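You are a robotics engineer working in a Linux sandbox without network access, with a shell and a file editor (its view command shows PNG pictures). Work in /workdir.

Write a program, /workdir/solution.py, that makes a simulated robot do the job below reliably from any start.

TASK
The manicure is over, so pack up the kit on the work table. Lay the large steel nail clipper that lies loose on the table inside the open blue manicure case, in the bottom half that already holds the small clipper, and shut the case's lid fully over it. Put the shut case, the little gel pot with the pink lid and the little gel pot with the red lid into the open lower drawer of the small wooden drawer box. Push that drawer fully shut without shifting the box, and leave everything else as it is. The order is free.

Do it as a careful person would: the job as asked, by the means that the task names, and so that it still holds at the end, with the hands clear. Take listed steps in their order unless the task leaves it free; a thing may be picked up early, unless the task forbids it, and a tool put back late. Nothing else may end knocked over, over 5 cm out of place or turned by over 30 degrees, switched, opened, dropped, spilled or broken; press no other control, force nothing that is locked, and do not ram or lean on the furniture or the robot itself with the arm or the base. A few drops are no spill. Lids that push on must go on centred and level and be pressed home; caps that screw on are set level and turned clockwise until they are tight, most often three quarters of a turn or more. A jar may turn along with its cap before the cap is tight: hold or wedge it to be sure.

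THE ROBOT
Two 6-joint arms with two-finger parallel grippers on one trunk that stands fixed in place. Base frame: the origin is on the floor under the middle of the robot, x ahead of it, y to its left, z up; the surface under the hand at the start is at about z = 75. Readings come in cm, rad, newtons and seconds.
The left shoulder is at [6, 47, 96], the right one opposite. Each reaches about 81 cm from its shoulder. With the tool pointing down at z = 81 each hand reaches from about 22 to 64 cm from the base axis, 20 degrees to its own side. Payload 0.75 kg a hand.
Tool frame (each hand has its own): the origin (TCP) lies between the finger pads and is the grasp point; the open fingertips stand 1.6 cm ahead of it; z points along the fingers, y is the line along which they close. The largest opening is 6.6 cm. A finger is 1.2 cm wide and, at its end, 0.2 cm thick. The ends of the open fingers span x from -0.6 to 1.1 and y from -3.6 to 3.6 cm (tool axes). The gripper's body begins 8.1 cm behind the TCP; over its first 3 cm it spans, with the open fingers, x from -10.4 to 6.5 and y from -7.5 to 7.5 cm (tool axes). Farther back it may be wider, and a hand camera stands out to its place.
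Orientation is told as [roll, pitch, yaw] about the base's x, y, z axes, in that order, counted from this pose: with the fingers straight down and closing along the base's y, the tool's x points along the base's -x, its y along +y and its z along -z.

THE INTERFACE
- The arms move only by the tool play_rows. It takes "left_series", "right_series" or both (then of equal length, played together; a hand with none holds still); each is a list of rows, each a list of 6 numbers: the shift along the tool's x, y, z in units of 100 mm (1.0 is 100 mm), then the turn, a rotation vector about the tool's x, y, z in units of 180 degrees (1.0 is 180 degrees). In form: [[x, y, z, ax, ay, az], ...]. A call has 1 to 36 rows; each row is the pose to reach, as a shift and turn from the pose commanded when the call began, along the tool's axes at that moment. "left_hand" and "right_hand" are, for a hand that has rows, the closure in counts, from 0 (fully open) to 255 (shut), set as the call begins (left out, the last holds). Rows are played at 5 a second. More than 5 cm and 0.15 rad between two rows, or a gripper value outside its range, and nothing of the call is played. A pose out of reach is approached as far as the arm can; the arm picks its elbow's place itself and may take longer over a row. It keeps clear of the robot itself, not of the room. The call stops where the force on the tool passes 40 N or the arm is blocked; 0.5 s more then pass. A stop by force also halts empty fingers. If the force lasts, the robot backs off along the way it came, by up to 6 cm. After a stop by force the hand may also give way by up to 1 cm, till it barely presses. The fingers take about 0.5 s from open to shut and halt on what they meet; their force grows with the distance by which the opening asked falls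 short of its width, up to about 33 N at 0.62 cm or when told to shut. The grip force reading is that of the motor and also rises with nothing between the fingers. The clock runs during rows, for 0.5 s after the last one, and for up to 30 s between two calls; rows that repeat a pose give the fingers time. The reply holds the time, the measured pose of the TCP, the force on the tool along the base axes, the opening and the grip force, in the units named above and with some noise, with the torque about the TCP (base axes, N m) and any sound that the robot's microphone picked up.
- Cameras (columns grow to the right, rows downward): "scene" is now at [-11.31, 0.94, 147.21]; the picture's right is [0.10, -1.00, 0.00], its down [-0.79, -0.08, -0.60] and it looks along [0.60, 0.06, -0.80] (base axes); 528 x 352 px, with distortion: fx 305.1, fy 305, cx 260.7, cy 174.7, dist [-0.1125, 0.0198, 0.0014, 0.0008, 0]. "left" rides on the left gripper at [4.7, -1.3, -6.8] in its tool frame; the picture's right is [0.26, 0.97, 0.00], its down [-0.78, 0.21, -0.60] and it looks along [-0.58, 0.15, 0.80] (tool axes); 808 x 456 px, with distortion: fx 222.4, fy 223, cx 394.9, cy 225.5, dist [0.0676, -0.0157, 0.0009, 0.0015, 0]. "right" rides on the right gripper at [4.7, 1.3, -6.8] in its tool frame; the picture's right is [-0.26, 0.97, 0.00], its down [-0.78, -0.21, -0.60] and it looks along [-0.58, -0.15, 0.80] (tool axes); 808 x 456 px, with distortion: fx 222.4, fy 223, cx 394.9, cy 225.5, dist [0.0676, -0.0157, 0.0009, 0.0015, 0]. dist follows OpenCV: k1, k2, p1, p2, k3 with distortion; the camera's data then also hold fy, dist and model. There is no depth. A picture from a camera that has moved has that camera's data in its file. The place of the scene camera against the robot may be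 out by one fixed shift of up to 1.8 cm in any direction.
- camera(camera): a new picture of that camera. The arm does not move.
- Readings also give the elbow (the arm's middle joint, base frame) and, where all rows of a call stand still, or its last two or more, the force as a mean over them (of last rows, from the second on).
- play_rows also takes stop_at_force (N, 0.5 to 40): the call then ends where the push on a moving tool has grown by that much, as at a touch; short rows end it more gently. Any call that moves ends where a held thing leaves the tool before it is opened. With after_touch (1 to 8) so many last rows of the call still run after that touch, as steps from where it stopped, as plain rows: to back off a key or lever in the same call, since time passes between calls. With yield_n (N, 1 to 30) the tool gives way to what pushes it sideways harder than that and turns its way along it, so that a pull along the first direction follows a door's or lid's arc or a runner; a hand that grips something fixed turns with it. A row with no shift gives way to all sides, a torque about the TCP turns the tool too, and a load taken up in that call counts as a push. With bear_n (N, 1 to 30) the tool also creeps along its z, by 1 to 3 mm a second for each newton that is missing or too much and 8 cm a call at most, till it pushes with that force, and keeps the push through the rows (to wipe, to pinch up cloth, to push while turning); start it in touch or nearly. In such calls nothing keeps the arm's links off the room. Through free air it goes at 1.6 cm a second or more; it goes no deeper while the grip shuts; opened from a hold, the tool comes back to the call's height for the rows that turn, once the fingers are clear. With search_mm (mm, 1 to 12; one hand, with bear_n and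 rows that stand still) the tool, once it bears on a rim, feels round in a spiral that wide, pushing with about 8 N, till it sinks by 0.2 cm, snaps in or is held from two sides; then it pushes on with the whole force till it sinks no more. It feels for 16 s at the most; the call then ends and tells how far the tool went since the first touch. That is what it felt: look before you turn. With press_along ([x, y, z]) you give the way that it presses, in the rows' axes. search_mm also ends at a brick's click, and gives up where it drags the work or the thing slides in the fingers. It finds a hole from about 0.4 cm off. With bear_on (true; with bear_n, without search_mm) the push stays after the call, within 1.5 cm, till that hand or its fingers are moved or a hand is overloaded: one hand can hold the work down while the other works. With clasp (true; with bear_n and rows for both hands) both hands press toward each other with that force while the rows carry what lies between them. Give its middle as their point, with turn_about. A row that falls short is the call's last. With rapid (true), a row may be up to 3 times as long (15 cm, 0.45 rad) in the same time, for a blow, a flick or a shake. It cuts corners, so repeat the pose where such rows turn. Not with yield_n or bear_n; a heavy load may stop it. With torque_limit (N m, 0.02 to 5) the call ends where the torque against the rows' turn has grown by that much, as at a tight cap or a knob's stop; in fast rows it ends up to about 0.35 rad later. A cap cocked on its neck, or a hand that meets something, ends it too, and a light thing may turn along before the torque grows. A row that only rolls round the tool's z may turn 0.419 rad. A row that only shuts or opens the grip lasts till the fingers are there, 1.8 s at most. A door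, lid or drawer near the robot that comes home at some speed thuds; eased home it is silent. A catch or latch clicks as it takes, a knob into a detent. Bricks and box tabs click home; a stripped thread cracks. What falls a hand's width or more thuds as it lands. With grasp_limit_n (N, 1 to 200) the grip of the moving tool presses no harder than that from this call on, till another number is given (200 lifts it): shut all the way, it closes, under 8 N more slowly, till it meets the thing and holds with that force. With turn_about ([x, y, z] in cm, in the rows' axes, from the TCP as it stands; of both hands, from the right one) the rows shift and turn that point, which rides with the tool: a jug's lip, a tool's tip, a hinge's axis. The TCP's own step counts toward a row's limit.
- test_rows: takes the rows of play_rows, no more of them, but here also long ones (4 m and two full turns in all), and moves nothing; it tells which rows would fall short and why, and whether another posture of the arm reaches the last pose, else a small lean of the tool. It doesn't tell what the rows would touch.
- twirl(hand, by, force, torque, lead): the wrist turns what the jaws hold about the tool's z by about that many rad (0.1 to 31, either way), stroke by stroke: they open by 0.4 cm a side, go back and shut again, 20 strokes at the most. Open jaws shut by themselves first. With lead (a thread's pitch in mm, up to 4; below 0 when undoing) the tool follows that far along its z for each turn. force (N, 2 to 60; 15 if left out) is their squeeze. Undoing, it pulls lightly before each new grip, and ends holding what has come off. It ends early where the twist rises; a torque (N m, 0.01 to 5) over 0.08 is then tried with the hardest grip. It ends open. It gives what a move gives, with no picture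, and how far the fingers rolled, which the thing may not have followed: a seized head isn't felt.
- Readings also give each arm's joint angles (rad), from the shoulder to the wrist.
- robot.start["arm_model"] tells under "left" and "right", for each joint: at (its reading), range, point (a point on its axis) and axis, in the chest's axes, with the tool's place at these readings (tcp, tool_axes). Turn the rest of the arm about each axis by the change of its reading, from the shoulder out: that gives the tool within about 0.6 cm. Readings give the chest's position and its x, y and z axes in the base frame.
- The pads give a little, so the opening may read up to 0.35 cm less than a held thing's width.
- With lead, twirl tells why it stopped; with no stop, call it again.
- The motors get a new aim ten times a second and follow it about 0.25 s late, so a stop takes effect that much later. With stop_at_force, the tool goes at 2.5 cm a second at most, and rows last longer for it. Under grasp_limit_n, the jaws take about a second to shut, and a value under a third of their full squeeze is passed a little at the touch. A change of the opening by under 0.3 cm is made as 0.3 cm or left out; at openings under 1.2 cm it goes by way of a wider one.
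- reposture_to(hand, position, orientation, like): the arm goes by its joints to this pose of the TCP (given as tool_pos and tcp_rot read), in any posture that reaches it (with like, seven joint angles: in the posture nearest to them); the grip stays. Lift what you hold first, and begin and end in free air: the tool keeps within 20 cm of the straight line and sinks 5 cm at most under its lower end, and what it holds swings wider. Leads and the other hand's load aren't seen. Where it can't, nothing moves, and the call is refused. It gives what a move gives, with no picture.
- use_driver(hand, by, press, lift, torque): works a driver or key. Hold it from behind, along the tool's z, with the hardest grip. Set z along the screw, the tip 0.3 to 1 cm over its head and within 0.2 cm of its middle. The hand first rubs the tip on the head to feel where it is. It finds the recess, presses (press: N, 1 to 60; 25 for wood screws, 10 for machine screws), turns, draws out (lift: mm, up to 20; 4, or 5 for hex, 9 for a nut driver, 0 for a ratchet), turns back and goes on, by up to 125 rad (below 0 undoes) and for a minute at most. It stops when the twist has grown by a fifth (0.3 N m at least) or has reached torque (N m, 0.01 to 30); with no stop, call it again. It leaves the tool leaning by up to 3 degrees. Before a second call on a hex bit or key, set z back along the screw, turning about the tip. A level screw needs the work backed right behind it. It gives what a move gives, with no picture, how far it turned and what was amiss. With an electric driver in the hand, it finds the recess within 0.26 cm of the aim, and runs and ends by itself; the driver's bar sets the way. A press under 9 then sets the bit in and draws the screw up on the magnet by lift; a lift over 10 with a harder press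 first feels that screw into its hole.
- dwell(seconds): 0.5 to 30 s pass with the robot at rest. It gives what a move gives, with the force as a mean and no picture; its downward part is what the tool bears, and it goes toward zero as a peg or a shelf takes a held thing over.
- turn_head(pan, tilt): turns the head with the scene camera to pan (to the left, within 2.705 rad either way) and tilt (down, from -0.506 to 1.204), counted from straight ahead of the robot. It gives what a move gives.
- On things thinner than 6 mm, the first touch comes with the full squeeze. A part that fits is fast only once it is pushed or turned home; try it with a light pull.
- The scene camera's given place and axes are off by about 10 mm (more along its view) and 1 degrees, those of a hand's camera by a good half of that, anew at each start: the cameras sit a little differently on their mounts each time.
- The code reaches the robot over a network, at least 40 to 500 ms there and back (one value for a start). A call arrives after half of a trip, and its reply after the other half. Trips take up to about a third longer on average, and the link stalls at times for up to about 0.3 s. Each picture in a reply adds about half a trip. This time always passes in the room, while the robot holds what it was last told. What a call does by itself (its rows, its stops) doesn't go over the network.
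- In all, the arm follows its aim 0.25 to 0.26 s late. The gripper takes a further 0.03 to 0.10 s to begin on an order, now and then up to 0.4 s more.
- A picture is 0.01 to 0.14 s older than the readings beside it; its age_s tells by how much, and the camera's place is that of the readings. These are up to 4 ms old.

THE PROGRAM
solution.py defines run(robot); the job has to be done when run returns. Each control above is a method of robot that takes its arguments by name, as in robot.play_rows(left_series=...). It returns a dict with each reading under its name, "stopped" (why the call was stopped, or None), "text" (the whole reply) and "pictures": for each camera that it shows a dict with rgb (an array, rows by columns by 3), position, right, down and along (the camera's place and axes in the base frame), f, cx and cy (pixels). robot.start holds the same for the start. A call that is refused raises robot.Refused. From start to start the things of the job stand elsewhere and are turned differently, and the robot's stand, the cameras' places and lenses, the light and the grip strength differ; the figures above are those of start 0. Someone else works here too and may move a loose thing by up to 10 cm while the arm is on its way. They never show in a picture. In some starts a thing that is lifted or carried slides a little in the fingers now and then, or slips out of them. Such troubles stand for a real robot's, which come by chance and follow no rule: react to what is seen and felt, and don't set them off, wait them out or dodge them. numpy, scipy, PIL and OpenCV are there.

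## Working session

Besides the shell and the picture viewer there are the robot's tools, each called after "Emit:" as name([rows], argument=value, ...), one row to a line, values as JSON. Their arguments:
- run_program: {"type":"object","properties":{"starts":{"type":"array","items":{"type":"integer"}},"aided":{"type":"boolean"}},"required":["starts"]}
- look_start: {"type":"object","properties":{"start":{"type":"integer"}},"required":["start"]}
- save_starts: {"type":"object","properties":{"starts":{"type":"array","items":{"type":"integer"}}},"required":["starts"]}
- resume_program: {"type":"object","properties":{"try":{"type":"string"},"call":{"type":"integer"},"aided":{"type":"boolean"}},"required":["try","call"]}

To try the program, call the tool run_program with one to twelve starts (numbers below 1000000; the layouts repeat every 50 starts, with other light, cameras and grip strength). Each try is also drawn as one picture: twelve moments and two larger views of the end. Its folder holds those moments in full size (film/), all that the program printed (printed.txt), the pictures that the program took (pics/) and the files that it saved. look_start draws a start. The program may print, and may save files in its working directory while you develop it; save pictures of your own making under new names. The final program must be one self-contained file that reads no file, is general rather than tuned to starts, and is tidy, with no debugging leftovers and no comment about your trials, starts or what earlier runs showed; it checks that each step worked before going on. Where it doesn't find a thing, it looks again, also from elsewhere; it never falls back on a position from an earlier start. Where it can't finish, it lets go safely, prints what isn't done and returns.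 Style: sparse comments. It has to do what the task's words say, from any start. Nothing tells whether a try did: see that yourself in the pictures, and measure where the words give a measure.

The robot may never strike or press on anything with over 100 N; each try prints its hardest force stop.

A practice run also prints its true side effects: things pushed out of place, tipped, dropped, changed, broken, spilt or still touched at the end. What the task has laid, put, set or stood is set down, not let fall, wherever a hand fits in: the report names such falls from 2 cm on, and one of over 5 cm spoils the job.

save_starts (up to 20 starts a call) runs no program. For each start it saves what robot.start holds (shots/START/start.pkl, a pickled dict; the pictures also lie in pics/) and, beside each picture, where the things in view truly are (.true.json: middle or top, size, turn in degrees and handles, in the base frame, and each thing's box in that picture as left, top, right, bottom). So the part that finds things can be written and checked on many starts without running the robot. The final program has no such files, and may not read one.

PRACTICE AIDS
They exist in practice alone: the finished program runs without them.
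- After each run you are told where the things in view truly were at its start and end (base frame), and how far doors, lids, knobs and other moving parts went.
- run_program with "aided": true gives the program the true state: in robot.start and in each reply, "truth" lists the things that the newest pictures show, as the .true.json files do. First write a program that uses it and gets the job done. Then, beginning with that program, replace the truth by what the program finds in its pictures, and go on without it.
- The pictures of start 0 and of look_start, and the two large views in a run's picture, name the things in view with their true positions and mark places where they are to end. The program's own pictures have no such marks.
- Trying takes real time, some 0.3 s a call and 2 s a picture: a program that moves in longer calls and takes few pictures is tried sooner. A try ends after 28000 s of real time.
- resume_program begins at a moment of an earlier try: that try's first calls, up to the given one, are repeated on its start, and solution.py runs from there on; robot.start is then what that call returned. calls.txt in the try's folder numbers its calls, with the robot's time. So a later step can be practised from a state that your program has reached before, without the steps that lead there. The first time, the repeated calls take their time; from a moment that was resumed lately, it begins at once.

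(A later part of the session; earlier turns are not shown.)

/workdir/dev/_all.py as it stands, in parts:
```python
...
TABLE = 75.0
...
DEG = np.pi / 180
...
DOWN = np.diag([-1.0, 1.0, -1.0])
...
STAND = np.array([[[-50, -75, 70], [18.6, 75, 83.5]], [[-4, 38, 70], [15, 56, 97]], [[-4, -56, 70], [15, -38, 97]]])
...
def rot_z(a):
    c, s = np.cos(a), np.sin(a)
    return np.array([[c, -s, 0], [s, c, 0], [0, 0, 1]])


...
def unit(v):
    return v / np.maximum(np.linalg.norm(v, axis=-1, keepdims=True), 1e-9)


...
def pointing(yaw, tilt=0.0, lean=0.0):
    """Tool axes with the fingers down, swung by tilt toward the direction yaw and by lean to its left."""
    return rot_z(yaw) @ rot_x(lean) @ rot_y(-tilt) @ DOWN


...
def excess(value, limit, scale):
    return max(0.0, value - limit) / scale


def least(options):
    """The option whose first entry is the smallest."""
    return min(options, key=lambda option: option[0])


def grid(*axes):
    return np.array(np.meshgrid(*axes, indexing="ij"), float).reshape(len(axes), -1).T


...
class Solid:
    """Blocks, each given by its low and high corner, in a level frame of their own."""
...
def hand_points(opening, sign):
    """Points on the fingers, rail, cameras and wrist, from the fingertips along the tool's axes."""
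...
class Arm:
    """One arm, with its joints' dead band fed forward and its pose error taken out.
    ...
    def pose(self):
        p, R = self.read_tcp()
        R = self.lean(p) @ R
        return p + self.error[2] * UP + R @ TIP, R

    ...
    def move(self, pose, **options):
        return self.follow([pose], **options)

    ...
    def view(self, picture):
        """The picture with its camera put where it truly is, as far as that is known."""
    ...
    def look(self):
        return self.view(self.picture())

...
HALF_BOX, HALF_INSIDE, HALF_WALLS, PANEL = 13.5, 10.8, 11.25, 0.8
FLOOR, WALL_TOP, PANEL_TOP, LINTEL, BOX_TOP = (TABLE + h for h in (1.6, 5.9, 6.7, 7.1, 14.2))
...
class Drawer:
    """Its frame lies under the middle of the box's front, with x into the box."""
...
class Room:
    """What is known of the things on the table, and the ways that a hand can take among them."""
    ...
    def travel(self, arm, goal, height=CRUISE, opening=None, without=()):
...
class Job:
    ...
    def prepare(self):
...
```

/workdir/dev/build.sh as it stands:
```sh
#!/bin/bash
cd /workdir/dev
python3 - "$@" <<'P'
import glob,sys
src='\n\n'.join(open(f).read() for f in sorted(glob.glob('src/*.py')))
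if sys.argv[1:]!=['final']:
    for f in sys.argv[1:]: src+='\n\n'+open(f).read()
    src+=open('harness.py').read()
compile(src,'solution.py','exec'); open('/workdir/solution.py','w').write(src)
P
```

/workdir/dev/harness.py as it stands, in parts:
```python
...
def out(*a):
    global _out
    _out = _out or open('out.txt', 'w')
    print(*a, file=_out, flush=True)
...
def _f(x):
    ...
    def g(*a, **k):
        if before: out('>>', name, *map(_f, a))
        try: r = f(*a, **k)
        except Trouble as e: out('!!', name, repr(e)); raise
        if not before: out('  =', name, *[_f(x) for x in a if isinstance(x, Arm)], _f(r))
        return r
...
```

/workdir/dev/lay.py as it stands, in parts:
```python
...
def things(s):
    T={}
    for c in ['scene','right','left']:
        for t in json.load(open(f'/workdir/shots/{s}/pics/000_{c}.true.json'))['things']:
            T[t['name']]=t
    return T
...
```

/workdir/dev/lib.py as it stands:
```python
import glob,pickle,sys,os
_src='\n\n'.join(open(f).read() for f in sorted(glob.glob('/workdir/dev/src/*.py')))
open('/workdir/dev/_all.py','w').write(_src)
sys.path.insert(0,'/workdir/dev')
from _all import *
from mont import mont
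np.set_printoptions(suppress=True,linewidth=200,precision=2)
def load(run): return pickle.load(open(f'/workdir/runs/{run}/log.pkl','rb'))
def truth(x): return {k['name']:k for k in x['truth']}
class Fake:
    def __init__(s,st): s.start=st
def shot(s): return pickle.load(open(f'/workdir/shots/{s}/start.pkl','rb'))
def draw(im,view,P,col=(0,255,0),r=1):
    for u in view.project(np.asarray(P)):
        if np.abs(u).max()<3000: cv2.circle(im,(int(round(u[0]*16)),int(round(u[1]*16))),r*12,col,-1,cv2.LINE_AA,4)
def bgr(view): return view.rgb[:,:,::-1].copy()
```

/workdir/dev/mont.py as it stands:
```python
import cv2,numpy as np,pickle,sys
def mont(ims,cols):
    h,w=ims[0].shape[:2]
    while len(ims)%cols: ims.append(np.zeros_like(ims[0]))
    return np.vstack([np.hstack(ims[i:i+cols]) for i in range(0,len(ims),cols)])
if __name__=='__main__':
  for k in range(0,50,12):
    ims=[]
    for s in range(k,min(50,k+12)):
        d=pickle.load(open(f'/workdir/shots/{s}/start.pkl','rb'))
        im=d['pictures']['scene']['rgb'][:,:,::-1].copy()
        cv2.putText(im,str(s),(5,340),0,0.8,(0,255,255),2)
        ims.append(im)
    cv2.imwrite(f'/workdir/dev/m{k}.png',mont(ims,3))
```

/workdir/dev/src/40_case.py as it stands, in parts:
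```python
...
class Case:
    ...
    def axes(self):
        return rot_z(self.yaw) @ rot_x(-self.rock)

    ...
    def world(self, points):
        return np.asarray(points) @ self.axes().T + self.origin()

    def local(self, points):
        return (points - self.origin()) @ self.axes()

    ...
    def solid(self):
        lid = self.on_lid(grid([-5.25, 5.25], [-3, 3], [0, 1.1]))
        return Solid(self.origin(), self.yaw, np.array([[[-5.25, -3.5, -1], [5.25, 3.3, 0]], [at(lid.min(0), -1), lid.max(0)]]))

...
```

View /workdir/dev/a.png

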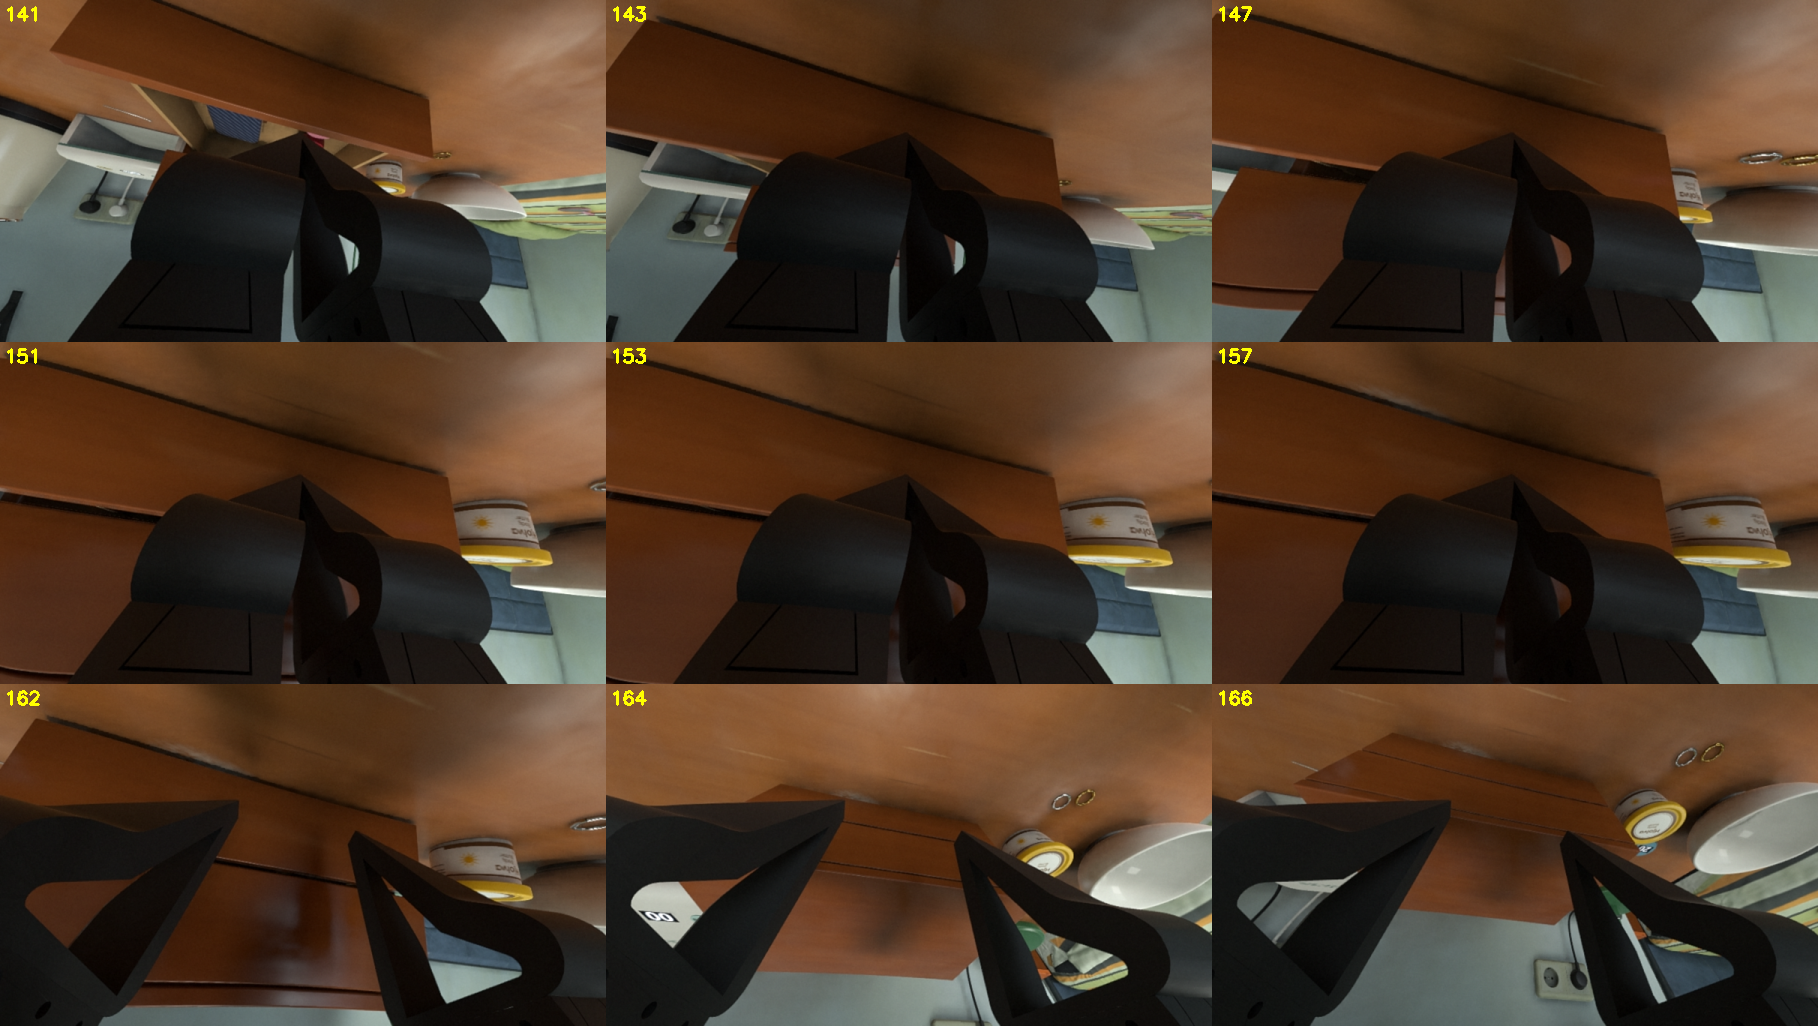

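```bash
cd /workdir/dev; cat lay.py | head -20; python3 - <<'P'
from lib import *
from lay import things
for s in range(50):
    T=things(s); g=lambda n:np.round(T[n].get('centre',T[n].get('top')),0)[:2].astype(int).tolist() if n in T else None
    print(s,g('drawer box lower drawer'),g('manicure case'),round(T['manicure case']['yaw']) if 'manicure case' in T else None,g('large nail clipper'),end=' | ' if s%2==0 else '\n')
P
```

```text
import json,pickle,numpy as np
def things(s):
    T={}
    for c in ['scene','right','left']:
        for t in json.load(open(f'/workdir/shots/{s}/pics/000_{c}.true.json'))['things']:
            T[t['name']]=t
    return T
if __name__=='__main__':
  names=set()
  for s in range(40):
    T=things(s); names|=set(T)
    d=pickle.load(open(f'/workdir/shots/{s}/start.pkl','rb'))
    g=lambda n,k:T.get(n,{}).get(k)
    print(s,'clip',g('large nail clipper','centre'),g('large nail clipper','yaw'),'case',g('manicure case','centre'),g('manicure case','yaw'),g('manicure case','tilt'),'lid',g('blue manicure case lid','now'),'dr',g('inside of the drawer box lower drawer','top'),g('inside of the drawer box lower drawer','yaw'),g('drawer box lower drawer','now'),'pink',g('pink gel pot','centre'),'red',g('red gel pot','centre'))
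  print(names)
0 [50, 10] [45, -35] 39 [55, -35] | 1 [44, 15] [44, -11] 32 [44, -34]
2 [44, 20] [46, -15] -175 [25, -23] | 3 [50, 10] [46, -18] 50 [33, -30]
4 [44, 20] [27, -4] 170 None | 5 [44, 10] [46, -26] 7 [35, -40]
6 [44, 20] [42, -10] -73 [26, -27] | 7 [50, 15] [39, -25] 34 [36, -34]
8 [50, 20] [39, -14] 74 None | 9 [40, 15] [41, -24] -2 [29, -28]
10 [44, 10] [48, -21] -79 [34, -26] | 11 [44, 15] [25, -20] -147 [40, -25]
12 [50, 15] [52, -10] 37 [34, -30] | 13 [40, 10] [35, -26] -101 [44, -26]
14 [44, 15] [37, -13] 31 [36, -32] | 15 [44, 15] [44, 1] 174 None
16 [50, 15] [40, -22] 34 [40, -44] | 17 [40, 15] [31, -18] 164 [30, -42]
18 [44, 15] [47, -18] -72 [37, -34] | 19 [50, 10] [53, -17] 172 [55, -31]
20 [44, 15] [44, -3] 151 [36, -38] | 21 [44, 10] [29, -30] -111 [45, -32]
22 [44, 10] [50, -11] -142 [33, -22] | 23 [50, 10] [38, -26] 96 [56, -28]
24 [50, 15] [48, -6] -49 None | 25 [54, 15] [34, -21] -87 [38, -31]
26 [44, 15] [27, -7] -156 [41, -29] | 27 [44, 15] [49, -4] -178 [41, -26]
28 [40, 20] [36, 0] 127 [38, -32] | 29 [44, 20] [36, -14] 135 [43, -30]
30 [44, 10] [45, -16] -119 [46, -35] | 31 [50, 20] [53, -6] 124 [43, -35]
32 [44, 15] [48, -14] -70 [45, -29] | 33 [50, 10] [37, -27] 28 [38, -40]
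34 [44, 15] [31, -8] -164 [36, -42] | 35 [44, 20] [50, -10] 169 None
36 [44, 15] [47, -17] -9 [42, -43] | 37 [50, 15] [41, -5] 43 [44, -15]
38 [44, 10] [39, -14] -92 [49, -26] | 39 [40, 15] [36, -23] 154 [23, -36]
40 [50, 15] [38, -8] -60 None | 41 [44, 15] [51, -16] 122 [40, -18]
42 [50, 15] [48, -20] 55 [42, -39] | 43 [44, 15] [33, -3] -177 [26, -22]
44 [60, 20] [40, -13] 15 None | 45 [54, 15] [33, -10] -131 [59, -20]
46 [40, 15] [42, -24] 15 None | 47 [44, 10] [51, -22] 28 [29, -33]
48 [44, 15] [37, -19] -99 [46, -34] | 49 [44, 10] [38, -34] -71 [31, -35]
```

```bash
cd /workdir/dev; cat > src/88_shut.py <<'E'
PUSH_HEIGHT = TABLE + 4.3


class Closer:
    """Pushes the drawer home with shut fingers, in ever shorter strokes that each follow a look."""

    def __init__(self, room, search, arm):
        self.room, self.search, self.arm = room, search, arm

    def against(self, out, y, R, z=PUSH_HEIGHT):
        drawer = self.room.drawer
        return drawer.world([-out - 0.4, y, z]), rot_z(drawer.yaw) @ R

    def plan(self):
        """Where along the panel to push, and with which axes of the hand."""
        room, arm, options = self.room, self.arm, []
        body = hand_points(0.0, arm.sign)
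        body = body[body[:, 2] < -3]
        for y in (0, 2, 4, 6):
            for turn, tilt in grid([0, -15, -30], [30, 37, 44, 51, 58]) * DEG:
                R = pointing(turn, tilt)
                first, last = self.against(room.drawer.out + 2.0, y, R), self.against(0.0, y, R)
                solids = [Solid(np.zeros(3), 0.0, STAND), replace(room.drawer, out=0.0).solid()]
                gap = min(room.gap(body @ axes.T + tip, solids) for tip, axes in (first, last))
                strain = max(map(arm.strain, (first, last, self.against(4.0, y, R, BOX_TOP))))
                options.append((strain + excess(1.2, gap, 0.4) + 0.05 * y + abs(turn) + abs(tilt - 0.6), y, R))
        return least(options)
E
cat > x4.py <<'E'
def run(robot):
    job=Job(robot); job.prepare(); room,arm=job.room,job.left; C=Closer(room,job.search,arm); d=room.drawer
    f,y,R=C.plan(); out('plan',f,y,_f(R)); robot.log[0]=dict(robot.log[0],x=(y,R,d.xy,d.yaw,arm.error,arm.mount))
    room.travel(arm,C.against(d.out+2,y,R,84),opening=0.)
    arm.move(C.against(d.out+2,y,R),step=1.2)
    for o in (3,1.5,1.0,.6,.3,0):
        arm.move(C.against(o,y,R),step=.8,free=False); arm.look()
        arm.move(C.against(o+2,y,R),step=1,free=False)
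        arm.move(C.against(4,y,R,BOX_TOP),step=2); arm.look()
        arm.move(C.against(o+2,y,R),step=2)
E
./build.sh x4.py; python3 - <<'P'
from lib import *
for cx,cy in [(39.8,10),(39.8,20),(44.8,10),(49.8,10),(49.8,20),(54.8,15),(59.8,20),(59.8,10)]:
    room=Room(); room.drawer=Drawer(np.array([cx+7.2,cy])); arm=Arm(Fake(shot(0)),'left')
    f,y,R=Closer(room,None,arm).plan(); print(cx,cy,round(f,2),y,Rotation.from_matrix(R@DOWN).as_euler('xyz',degrees=True))
P
```

```text
39.8 10 0.51 0 [  0. -37.   0.]
39.8 20 2.76 0 [  0. -30.   0.]
44.8 10 0.35 0 [  0. -37.   0.]
49.8 10 0.26 0 [  0. -37.   0.]
49.8 20 2.55 0 [  0. -37.   0.]
54.8 15 1.28 0 [  0. -37.   0.]
59.8 20 2.34 0 [  0. -37.   0.]
59.8 10 1.52 2 [  0. -44.   0.]
```

Emit:
run_program(starts=[44,13,0,28,45], aided=true)

```text
start 44: the program ran to its end; ended at 67 s after 48 calls; force stops 0; side effects: none; picture: runs/013_start44/film.png
truly, at the start (base frame, cm): manicure case middle [40.2, -12.7, 75.7], turned 15.0 degrees; blue manicure case lid middle [39.1, -8.7, 79.1], turned to 92.3 degrees (shut 0.0, open 180.0); inside of the drawer box lower drawer top [59.8, 20.0, 76.6], turned -90.0 degrees; pink gel pot middle [52.0, 42.0, 76.0], turned -90.0 degrees; red gel pot middle [42.0, 40.0, 76.0], turned -90.0 degrees; drawer box lower drawer middle [59.5, 20.0, 77.8], slid to 14.0 (shut 0.0, open 14.5); red gel pot lid middle [42.0, 40.0, 76.9], turned -90.0 degrees; pink gel pot lid middle [52.0, 42.0, 76.9], turned -90.0 degrees; blue set small nail clipper lever middle [38.9, -11.7, 75.8], turned to -0.0 degrees (shut 0.0, open 174.0); blue set small clipper elastic middle [38.5, -11.8, 75.7], slid to 0.24 (shut 0.0, open 0.6); blue set small nail clipper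 jaw middle [38.8, -11.7, 75.7], turned to -0.0 degrees (shut 0.0, open 2.0); small nail clipper middle [38.3, -11.9, 75.5], turned 15.0 degrees; blue set spare elastic middle [38.8, -13.1, 75.5], slid to -0.0 (shut 0.0, open 0.6); blue set large clipper elastic middle [39.2, -14.4, 75.6], slid to -0.0 (shut 0.0, open 0.6); blue case clasp button middle [41.0, -15.8, 76.2], slid to -0.0 (shut 0.0, open 0.2); silver ring middle [62.1, 43.1, 75.2], turned -90.0 degrees
truly, at the end (base frame, cm): large nail clipper middle [44.0, -33.9, 75.1], turned -26.0 degrees; manicure case middle [40.2, -12.7, 75.7], turned 15.0 degrees; blue manicure case lid middle [39.1, -8.7, 79.1], turned to 92.3 degrees (shut 0.0, open 180.0); pink gel pot middle [52.0, 42.0, 76.0], turned -90.0 degrees; red gel pot middle [42.0, 40.0, 76.0], turned -90.0 degrees; drawer box lower drawer middle [73.5, 20.0, 77.8], slid to 0.0 (shut 0.0, open 14.5); drawer box upper drawer middle [73.5, 20.0, 84.4], slid to 0.0 (shut 0.0, open 14.5); small drawer box middle [76.0, 20.0, 82.1], turned -90.0 degrees; lid middle [69.5, 42.5, 79.8], turned -70.0 degrees; body butter jar middle [69.5, 42.5, 77.5], turned -70.0 degrees; silver ring middle [62.1, 43.1, 75.2], turned -90.0 degrees; pink gel pot lid middle [52.0, 42.0, 76.9], turned -90.0 degrees; gold ring middle [61.0, 45.7, 75.2], turned -90.0 degrees; ear pick middle [74.5, -5.0, 75.1], turned -105.0 degrees; blue set large nail clipper lever middle [44.6, -34.2, 75.4], turned to -0.0 degrees (shut 0.0, open 174.0); blue set large nail clipper jaw middle [44.5, -34.1, 75.3], turned to -0.0 degrees (shut 0.0, open 2.0)
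truly, parts that move: blue manicure case lid turns from 0 (shut) to 180 (open) degrees: 92.3 at the start, 92.3 to 92.3 on the way, 92.3 at the end; drawer box lower drawer slides from 0 (shut) to 145 (open) mm: 140 at the start, -0 to 140 on the way, 0 at the end; blue set small nail clipper lever turns from 0 (shut) to 174 (open) degrees: -0 at the start, -0 to -0 on the way, -0 at the end; blue set small clipper elastic slides from 0 (shut) to 6 (open) mm: 2.4 at the start, 2.4 to 2.4 on the way, 2.4 at the end; blue set small nail clipper jaw turns from 0 (shut) to 2 (open) degrees: -0 at the start, -0 to -0 on the way, -0 at the end; blue set spare elastic slides from 0 (shut) to 6 (open) mm: -0 at the start, -0 to -0 on the way, -0 at the end; blue set large clipper elastic slides from 0 (shut) to 6 (open) mm: -0 at the start, -0 to -0 on the way, -0 at the end; blue case clasp button slides from 0 (shut) to 2 (open) mm: -0 at the start, -0 to -0 on the way, -0 at the end

start 13: the program ran to its end; ended at 87 s after 48 calls; force stops 0; side effects: none; picture: runs/013_start13/film.png
truly, at the start (base frame, cm): large nail clipper middle [44.1, -25.9, 75.1], turned -23.0 degrees; manicure case middle [35.4, -26.0, 75.7], turned -101.0 degrees; blue manicure case lid middle [39.5, -26.8, 79.1], turned to 92.3 degrees (shut 0.0, open 180.0); inside of the drawer box lower drawer top [39.8, 10.0, 76.6], turned -90.0 degrees; pink gel pot middle [32.0, 32.0, 76.0], turned -90.0 degrees; red gel pot middle [22.0, 30.0, 76.0], turned -90.0 degrees; drawer box lower drawer middle [39.5, 10.0, 77.8], slid to 14.0 (shut 0.0, open 14.5); blue set ear pick elastic middle [39.4, -26.6, 79.9], slid to -0.0 (shut 0.0, open 0.6); blue set tweezers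 elastic middle [39.3, -26.6, 78.8], slid to -0.0 (shut 0.0, open 0.6); blue set file elastic middle [39.2, -26.5, 77.5], slid to -0.0 (shut 0.0, open 0.6); blue set small clipper elastic middle [37.0, -24.8, 75.7], slid to 0.24 (shut 0.0, open 0.6); blue set small nail clipper lever middle [36.9, -25.3, 75.8], turned to -0.0 degrees (shut 0.0, open 174.0); blue set small nail clipper jaw middle [36.9, -25.2, 75.7], turned to -0.0 degrees (shut 0.0, open 2.0); blue set large clipper elastic middle [34.3, -24.3, 75.6], slid to -0.0 (shut 0.0, open 0.6); small nail clipper middle [37.0, -24.7, 75.5], turned -101.0 degrees; blue set spare elastic middle [35.7, -24.6, 75.5], slid to -0.0 (shut 0.0, open 0.6)
truly, at the end (base frame, cm): manicure case middle [35.4, -26.0, 75.7], turned -101.0 degrees; blue manicure case lid middle [39.5, -26.8, 79.1], turned to 92.3 degrees (shut 0.0, open 180.0); pink gel pot middle [32.0, 32.0, 76.0], turned -90.0 degrees; drawer box lower drawer middle [53.7, 10.0, 77.8], slid to 0.0 (shut 0.0, open 14.5); drawer box upper drawer middle [53.7, 10.0, 84.4], slid to 0.0 (shut 0.0, open 14.5); small drawer box middle [56.3, 10.0, 82.1], turned -90.0 degrees; lid middle [49.5, 32.5, 79.8], turned -70.0 degrees; body butter jar middle [49.5, 32.5, 77.5], turned -70.0 degrees; silver ring middle [42.1, 33.1, 75.2], turned -90.0 degrees; blue set pusher elastic middle [39.5, -26.6, 81.0], slid to -0.0 (shut 0.0, open 0.6); pink gel pot lid middle [32.0, 32.0, 76.9], turned -90.0 degrees; blue set ear pick elastic middle [39.4, -26.6, 79.9], slid to -0.0 (shut 0.0, open 0.6); gel brush middle [42.3, -50.1, 75.4], turned -86.0 degrees; blue set tweezers elastic middle [39.3, -26.6, 78.8], slid to -0.0 (shut 0.0, open 0.6); gold ring middle [41.0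, 35.7, 75.2], turned -90.0 degrees; ear pick middle [54.5, -15.0, 75.1], turned -106.0 degrees
truly, parts that move: blue manicure case lid turns from 0 (shut) to 180 (open) degrees: 92.3 at the start, 92.3 to 92.3 on the way, 92.3 at the end; drawer box lower drawer slides from 0 (shut) to 145 (open) mm: 140 at the start, -0 to 140 on the way, 0 at the end; blue set ear pick elastic slides from 0 (shut) to 6 (open) mm: -0 at the start, -0 to -0 on the way, -0 at the end; blue set tweezers elastic slides from 0 (shut) to 6 (open) mm: -0 at the start, -0 to -0 on the way, -0 at the end; blue set file elastic slides from 0 (shut) to 6 (open) mm: -0 at the start, -0 to -0 on the way, -0 at the end; blue set small clipper elastic slides from 0 (shut) to 6 (open) mm: 2.4 at the start, 2.4 to 2.4 on the way, 2.4 at the end; blue set small nail clipper lever turns from 0 (shut) to 174 (open) degrees: -0 at the start, -0 to -0 on the way, -0 at the end; blue set small nail clipper jaw turns from 0 (shut) to 2 (open) degrees: -0 at the start, -0 to -0 on the way, -0 at the end

start 0: the program ran to its end; ended at 85 s after 51 calls; force stops 0; side effects: none; picture: runs/013_start0/film.png
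truly, at the start (base frame, cm): large nail clipper middle [54.6, -34.8, 75.1], turned -179.0 degrees; manicure case middle [44.7, -34.9, 75.7], turned 39.0 degrees; blue manicure case lid middle [42.1, -31.6, 79.1], turned to 92.3 degrees (shut 0.0, open 180.0); inside of the drawer box lower drawer top [49.8, 10.0, 76.6], turned -90.0 degrees; pink gel pot middle [42.0, 32.0, 76.0], turned -90.0 degrees; red gel pot middle [32.0, 30.0, 76.0], turned -90.0 degrees; drawer box lower drawer middle [49.5, 10.0, 77.8], slid to 14.0 (shut 0.0, open 14.5); blue set small nail clipper lever middle [43.1, -34.4, 75.8], turned to -0.0 degrees (shut 0.0, open 174.0); blue set small clipper elastic middle [42.8, -34.7, 75.7], slid to 0.24 (shut 0.0, open 0.6); blue set spare elastic middle [43.6, -35.8, 75.5], slid to -0.0 (shut 0.0, open 0.6); blue set large clipper elastic middle [44.5, -36.8, 75.6], slid to -0.0 (shut 0.0, open 0.6); blue case clasp button middle [46.7, -37.3, 76.2], slid to -0.0 (shut 0.0, open 0.2); blue set large nail clipper lever middle [54.0, -34.8, 75.4], turned to -0.0 degrees (shut 0.0, open 174.0); blue set large nail clipper jaw middle [54.1, -34.8, 75.3], turned to -0.0 degrees (shut 0.0, open 2.0); red gel pot lid middle [32.0, 30.0, 76.9], turned -90.0 degrees; drawer box upper drawer middle [63.5, 10.0, 84.4], slid to 0.0 (shut 0.0, open 14.5)
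truly, at the end (base frame, cm): manicure case middle [44.7, -34.9, 75.7], turned 39.0 degrees; blue manicure case lid middle [42.1, -31.6, 79.1], turned to 92.3 degrees (shut 0.0, open 180.0); pink gel pot middle [42.0, 32.0, 76.0], turned -90.0 degrees; red gel pot middle [32.0, 30.0, 76.0], turned -90.0 degrees; drawer box lower drawer middle [63.2, 10.0, 77.8], slid to 0.33 (shut 0.0, open 14.5); drawer box upper drawer middle [63.5, 10.0, 84.4], slid to 0.0 (shut 0.0, open 14.5); small drawer box middle [66.0, 10.0, 82.1], turned -90.0 degrees; lid middle [59.5, 32.5, 79.8], turned -70.0 degrees; body butter jar middle [59.5, 32.5, 77.5], turned -70.0 degrees; silver ring middle [52.1, 33.1, 75.2], turned -90.0 degrees; pink gel pot lid middle [42.0, 32.0, 76.9], turned -90.0 degrees; gold ring middle [51.0, 35.7, 75.2], turned -90.0 degrees; ear pick middle [64.5, -15.0, 75.1], turned -106.0 degrees; blue set spare elastic middle [43.6, -35.8, 75.5], slid to -0.0 (shut 0.0, open 0.6); blue set large clipper elastic middle [44.5, -36.8, 75.6], slid to -0.0 (shut 0.0, open 0.6); red gel pot lid middle [32.0, 30.0, 76.9], turned -90.0 degrees
truly, parts that move: blue manicure case lid turns from 0 (shut) to 180 (open) degrees: 92.3 at the start, 92.3 to 92.3 on the way, 92.3 at the end; drawer box lower drawer slides from 0 (shut) to 145 (open) mm: 140 at the start, 3.3 to 140 on the way, 3.3 at the end; blue set small nail clipper lever turns from 0 (shut) to 174 (open) degrees: -0 at the start, -0 to -0 on the way, -0 at the end; blue set small clipper elastic slides from 0 (shut) to 6 (open) mm: 2.4 at the start, 2.4 to 2.4 on the way, 2.4 at the end; blue set spare elastic slides from 0 (shut) to 6 (open) mm: -0 at the start, -0 to -0 on the way, -0 at the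 end; blue set large clipper elastic slides from 0 (shut) to 6 (open) mm: -0 at the start, -0 to -0 on the way, -0 at the end; blue case clasp button slides from 0 (shut) to 2 (open) mm: -0 at the start, -0 to -0 on the way, -0 at the end; blue set large nail clipper lever turns from 0 (shut) to 174 (open) degrees: -0 at the start, -0 to -0 on the way, -0 at the end

start 28: the program ran to its end; ended at 64 s after 48 calls; force stops 0; side effects: none; picture: runs/013_start28/film.png
truly, at the start (base frame, cm): large nail clipper middle [37.9, -31.9, 75.1], turned 69.0 degrees; manicure case middle [35.6, 0.4, 75.7], turned 127.0 degrees; blue manicure case lid middle [32.3, -2.1, 79.1], turned to 92.3 degrees (shut 0.0, open 180.0); inside of the drawer box lower drawer top [39.8, 20.0, 76.6], turned -90.0 degrees; pink gel pot middle [32.0, 42.0, 76.0], turned -90.0 degrees; drawer box lower drawer middle [39.5, 20.0, 77.8], slid to 14.0 (shut 0.0, open 14.5); lid middle [49.5, 42.5, 79.8], turned -70.0 degrees; body butter jar middle [49.5, 42.5, 77.5], turned -70.0 degrees; silver ring middle [42.1, 43.1, 75.2], turned -90.0 degrees; gold ring middle [41.0, 45.7, 75.2], turned -90.0 degrees; pink gel pot lid middle [32.0, 42.0, 76.9], turned -90.0 degrees; drawer box upper drawer middle [53.5, 20.0, 84.4], slid to 0.0 (shut 0.0, open 14.5); blue set small nail clipper lever middle [35.1, -1.2, 75.8], turned to -0.0 degrees (shut 0.0, open 174.0); blue set small clipper elastic middle [35.4, -1.6, 75.7], slid to 0.24 (shut 0.0, open 0.6); blue set small nail clipper jaw middle [35.2, -1.3, 75.7], turned to -0.0 degrees (shut 0.0, open 2.0); small nail clipper middle [35.5, -1.7, 75.5], turned 127.0 degrees
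truly, at the end (base frame, cm): large nail clipper middle [37.9, -31.9, 75.1], turned 69.0 degrees; manicure case middle [35.6, 0.4, 75.7], turned 127.0 degrees; blue manicure case lid middle [32.3, -2.1, 79.1], turned to 92.3 degrees (shut 0.0, open 180.0); pink gel pot middle [32.0, 42.0, 76.0], turned -90.0 degrees; drawer box lower drawer middle [53.7, 20.0, 77.8], slid to 0.0 (shut 0.0, open 14.5); drawer box upper drawer middle [53.7, 20.0, 84.4], slid to 0.0 (shut 0.0, open 14.5); small drawer box middle [56.2, 20.0, 82.1], turned -90.0 degrees; blue case clasp button middle [38.2, 2.3, 76.2], slid to -0.0 (shut 0.0, open 0.2); blue set large clipper elastic middle [37.6, 0.0, 75.6], slid to -0.0 (shut 0.0, open 0.6); lid middle [49.5, 42.5, 79.8], turned -70.0 degrees; body butter jar middle [49.5, 42.5, 77.5], turned -70.0 degrees; silver ring middle [42.1, 43.1, 75.2], turned -90.0 degrees; pink gel pot lid middle [32.0, 42.0, 76.9], turned -90.0 degrees; gel brush middle [42.3, -40.0, 75.4], turned -86.0 degrees; gold ring middle [41.0, 45.7, 75.2], turned -90.0 degrees; blue set large nail clipper lever middle [38.1, -31.3, 75.4], turned to -0.0 degrees (shut 0.0, open 174.0)
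truly, parts that move: blue manicure case lid turns from 0 (shut) to 180 (open) degrees: 92.3 at the start, 92.3 to 92.3 on the way, 92.3 at the end; drawer box lower drawer slides from 0 (shut) to 145 (open) mm: 140 at the start, -0 to 140 on the way, 0 at the end; drawer box upper drawer slides from 0 (shut) to 145 (open) mm: 0 at the start, 0 to 0 on the way, 0 at the end; blue set small nail clipper lever turns from 0 (shut) to 174 (open) degrees: -0 at the start, -0 to -0 on the way, -0 at the end; blue set small clipper elastic slides from 0 (shut) to 6 (open) mm: 2.4 at the start, 2.4 to 2.4 on the way, 2.4 at the end; blue set small nail clipper jaw turns from 0 (shut) to 2 (open) degrees: -0 at the start, -0 to -0 on the way, -0 at the end; blue set spare elastic slides from 0 (shut) to 6 (open) mm: -0 at the start, -0 to -0 on the way, -0 at the end; blue set large clipper elastic slides from 0 (shut) to 6 (open) mm: -0 at the start, -0 to -0 on the way, -0 at the end

start 45: the program ran to its end; ended at 83 s after 48 calls; force stops 0; side effects: none; picture: runs/013_start45/film.png
truly, at the start (base frame, cm): large nail clipper middle [59.3, -19.5, 75.1], turned 128.0 degrees; manicure case middle [33.2, -10.4, 75.7], turned -131.0 degrees; blue manicure case lid middle [36.4, -13.1, 79.1], turned to 92.3 degrees (shut 0.0, open 180.0); inside of the drawer box lower drawer top [54.8, 15.0, 76.6], turned -90.0 degrees; pink gel pot middle [47.0, 37.0, 76.0], turned -90.0 degrees; red gel pot middle [37.0, 35.0, 76.0], turned -90.0 degrees; drawer box lower drawer middle [54.5, 15.0, 77.8], slid to 14.0 (shut 0.0, open 14.5); blue set file elastic middle [36.2, -12.7, 77.5], slid to -0.0 (shut 0.0, open 0.6); blue set small nail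 clipper lever middle [34.9, -10.5, 75.8], turned to -0.0 degrees (shut 0.0, open 174.0); blue set small clipper elastic middle [35.2, -10.1, 75.7], slid to 0.24 (shut 0.0, open 0.6); blue set small nail clipper jaw middle [34.9, -10.4, 75.7], turned to -0.0 degrees (shut 0.0, open 2.0); small nail clipper middle [35.3, -10.0, 75.5], turned -131.0 degrees; blue set spare elastic middle [34.2, -9.3, 75.5], slid to -0.0 (shut 0.0, open 0.6); blue set large clipper elastic middle [33.1, -8.4, 75.6], slid to -0.0 (shut 0.0, open 0.6); blue case clasp button middle [30.8, -8.3, 76.2], slid to -0.0 (shut 0.0, open 0.2); red gel pot lid middle [37.0, 35.0, 76.9], turned -90.0 degrees
truly, at the end (base frame, cm): manicure case middle [33.2, -10.4, 75.7], turned -131.0 degrees; blue manicure case lid middle [36.4, -13.1, 79.1], turned to 92.3 degrees (shut 0.0, open 180.0); pink gel pot middle [47.0, 37.0, 76.0], turned -90.0 degrees; red gel pot middle [37.0, 35.0, 76.0], turned -90.0 degrees; drawer box lower drawer middle [68.5, 15.0, 77.8], slid to 0.0 (shut 0.0, open 14.5); drawer box upper drawer middle [68.5, 15.0, 84.4], slid to 0.0 (shut 0.0, open 14.5); small drawer box middle [71.0, 15.0, 82.1], turned -90.0 degrees; lid middle [64.5, 37.5, 79.8], turned -70.0 degrees; body butter jar middle [64.5, 37.5, 77.5], turned -70.0 degrees; silver ring middle [57.1, 38.1, 75.2], turned -90.0 degrees; pink gel pot lid middle [47.0, 37.0, 76.9], turned -90.0 degrees; gold ring middle [56.0, 40.7, 75.2], turned -90.0 degrees; ear pick middle [69.5, -10.0, 75.1], turned -106.0 degrees; red gel pot lid middle [37.0, 35.0, 76.9], turned -90.0 degrees; blue set small clipper elastic middle [35.2, -10.1, 75.7], slid to 0.24 (shut 0.0, open 0.6); blue set spare elastic middle [34.2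, -9.3, 75.5], slid to -0.0 (shut 0.0, open 0.6)
truly, parts that move: blue manicure case lid turns from 0 (shut) to 180 (open) degrees: 92.3 at the start, 92.3 to 92.3 on the way, 92.3 at the end; drawer box lower drawer slides from 0 (shut) to 145 (open) mm: 140 at the start, -0 to 140 on the way, 0 at the end; blue set file elastic slides from 0 (shut) to 6 (open) mm: -0 at the start, -0 to -0 on the way, -0 at the end; blue set small nail clipper lever turns from 0 (shut) to 174 (open) degrees: -0 at the start, -0 to -0 on the way, -0 at the end; blue set small clipper elastic slides from 0 (shut) to 6 (open) mm: 2.4 at the start, 2.4 to 2.4 on the way, 2.4 at the end; blue set small nail clipper jaw turns from 0 (shut) to 2 (open) degrees: -0 at the start, -0 to -0 on the way, -0 at the end; blue set spare elastic slides from 0 (shut) to 6 (open) mm: -0 at the start, -0 to -0 on the way, -0 at the end; blue set large clipper elastic slides from 0 (shut) to 6 (open) mm: -0 at the start, -0 to -0 on the way, -0 at the end
```

```bash
cd /workdir/dev; cat > t17.py <<'E'
from lib import *
def data():
  D=[]
  for s in (44,13,0,28,45):
    L=load(f'013_start{s}'); y,R,xy,yaw,err,mount=L[0]['x']; arm=Arm(Fake(L[0]),'left'); arm.mount=mount; arm.error=err; arm.error_spread=np.array([.025,.025,.4])
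    C=[x for x in L[1:] if x['call'][1]=='camera' and 'left' in x['pictures']][-12:]
    for k,x in enumerate(C):
        arm.reply=x['state']; T=truth(x)
        D.append((s,k,arm.view(x['pictures']['left']),Drawer(xy,yaw,0),T['drawer box lower drawer']['now'],T['drawer box lower drawer']['centre'][0],copy.copy(arm)))
  return D
if __name__=='__main__':
  D=data(); ims=[]
  for s,k,v,d,o,x,arm in D:
    if k in (1,5,11) and s in (44,13,0):
        im=bgr(v)[:260,100:700].copy(); cv2.putText(im,f'{s} {k} out {o}',(4,20),0,.6,(0,255,255),2); ims.append(im)
  cv2.imwrite('a.png',mont(ims,3))
  for s in (44,13,0,28,45): print(s,[(o,round(x+o,1)) for ss,k,v,d,o,x,a in D if ss==s and k%2])
E
python3 t17.py
```

```text
44 [(3.3, 73.5), (1.69, 73.5), (1.08, 73.5), (0.52, 73.5), (0.18, 73.5), (0.0, 73.5)]
13 [(2.39, 53.5), (0.75, 53.5), (0.3, 53.5), (0.0, 53.5), (0.0, 53.6), (0.0, 53.7)]
0 [(3.44, 63.4), (1.64, 63.4), (1.32, 63.5), (0.94, 63.4), (0.68, 63.5), (0.33, 63.5)]
28 [(2.39, 53.5), (0.96, 53.5), (0.44, 53.4), (0.13, 53.4), (0.0, 53.5), (0.0, 53.7)]
45 [(2.68, 68.5), (1.18, 68.5), (0.85, 68.4), (0.59, 68.5), (0.22, 68.5), (0.0, 68.5)]
```

View /workdir/dev/a.png

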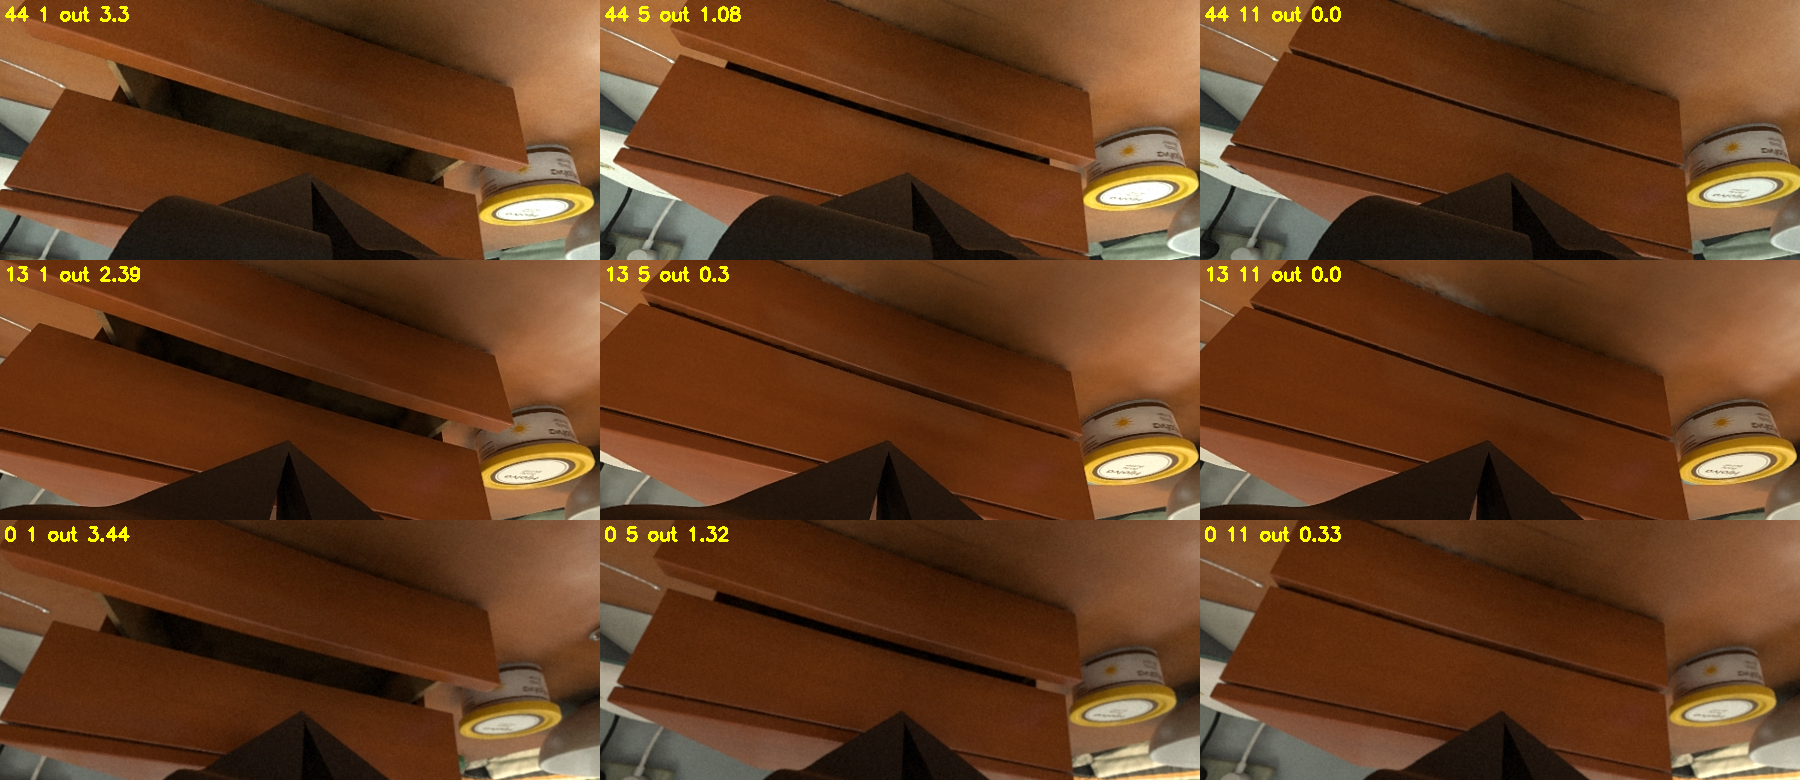

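```bash
cd /workdir/dev; cat > t18.py <<'E'
from t17 import *
SEAM=88.35
def front_edges(out):
    b,f=HALF_BOX,-out
    ends=[([0,-b,LINTEL],[0,b,LINTEL]),([f+PANEL,-10,PANEL_TOP],[f+PANEL,10,PANEL_TOP]),([f,-b,TABLE+.6],[f,b,TABLE+.6]),([f,-b,PANEL_TOP],[f,b,PANEL_TOP]),([0,b,SEAM],[0,-b,SEAM])]
    for y in (b,-b): ends+=[([0,y,LINTEL],[0,y,SEAM]),([f,y,TABLE+.6],[f,y,PANEL_TOP])]
    ends=np.array(ends,float)
    points = ends[:, :1] + (ends[:, 1:] - ends[:, :1]) * np.linspace(0.05, 0.95, 16)[:, None]
    return points.reshape(-1, 3), np.repeat(unit(ends[:, 1] - ends[:, 0]), 16, axis=0)
if __name__=='__main__':
  D=data(); ims=[]
  for s,k,v,d,o,x,arm in D:
    if k in (3,11) and s in (44,13,0):
        im=cv2.resize(bgr(v),None,fx=1,fy=1); 
        draw(im,v,d.world(front_edges(o)[0])); ims.append(np.clip(im[:300,100:700]*1.5,0,255).astype(np.uint8))
  cv2.imwrite('a.png',mont(ims,3))
  for s in (44,13,0,28,45): print(s,[(o,round(d.local(a.pose()[0])[0]+o,2)) for ss,k,v,d,o,x,a in D if ss==s and k%2==0])
E
python3 t18.py
```

```text
44 [(3.31, np.float64(-0.78)), (1.7, np.float64(-0.77)), (1.09, np.float64(-0.77)), (0.53, np.float64(-0.8)), (0.18, np.float64(-0.79)), (-0.0, np.float64(-0.8))]
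13 [(2.41, np.float64(-1.7)), (0.78, np.float64(-1.67)), (0.32, np.float64(-1.68)), (-0.0, np.float64(-1.62)), (-0.0, np.float64(-1.53)), (-0.0, np.float64(-1.41))]
0 [(3.46, np.float64(-0.74)), (1.66, np.float64(-0.72)), (1.36, np.float64(-0.7)), (0.97, np.float64(-0.68)), (0.7, np.float64(-0.69)), (0.35, np.float64(-0.72))]
28 [(2.41, np.float64(-1.38)), (0.97, np.float64(-1.32)), (0.45, np.float64(-1.31)), (0.14, np.float64(-1.28)), (-0.0, np.float64(-1.27)), (-0.0, np.float64(-1.17))]
45 [(2.73, np.float64(-1.1)), (1.2, np.float64(-1.07)), (0.87, np.float64(-1.03)), (0.61, np.float64(-1.04)), (0.23, np.float64(-1.08)), (-0.0, np.float64(-1.02))]
```

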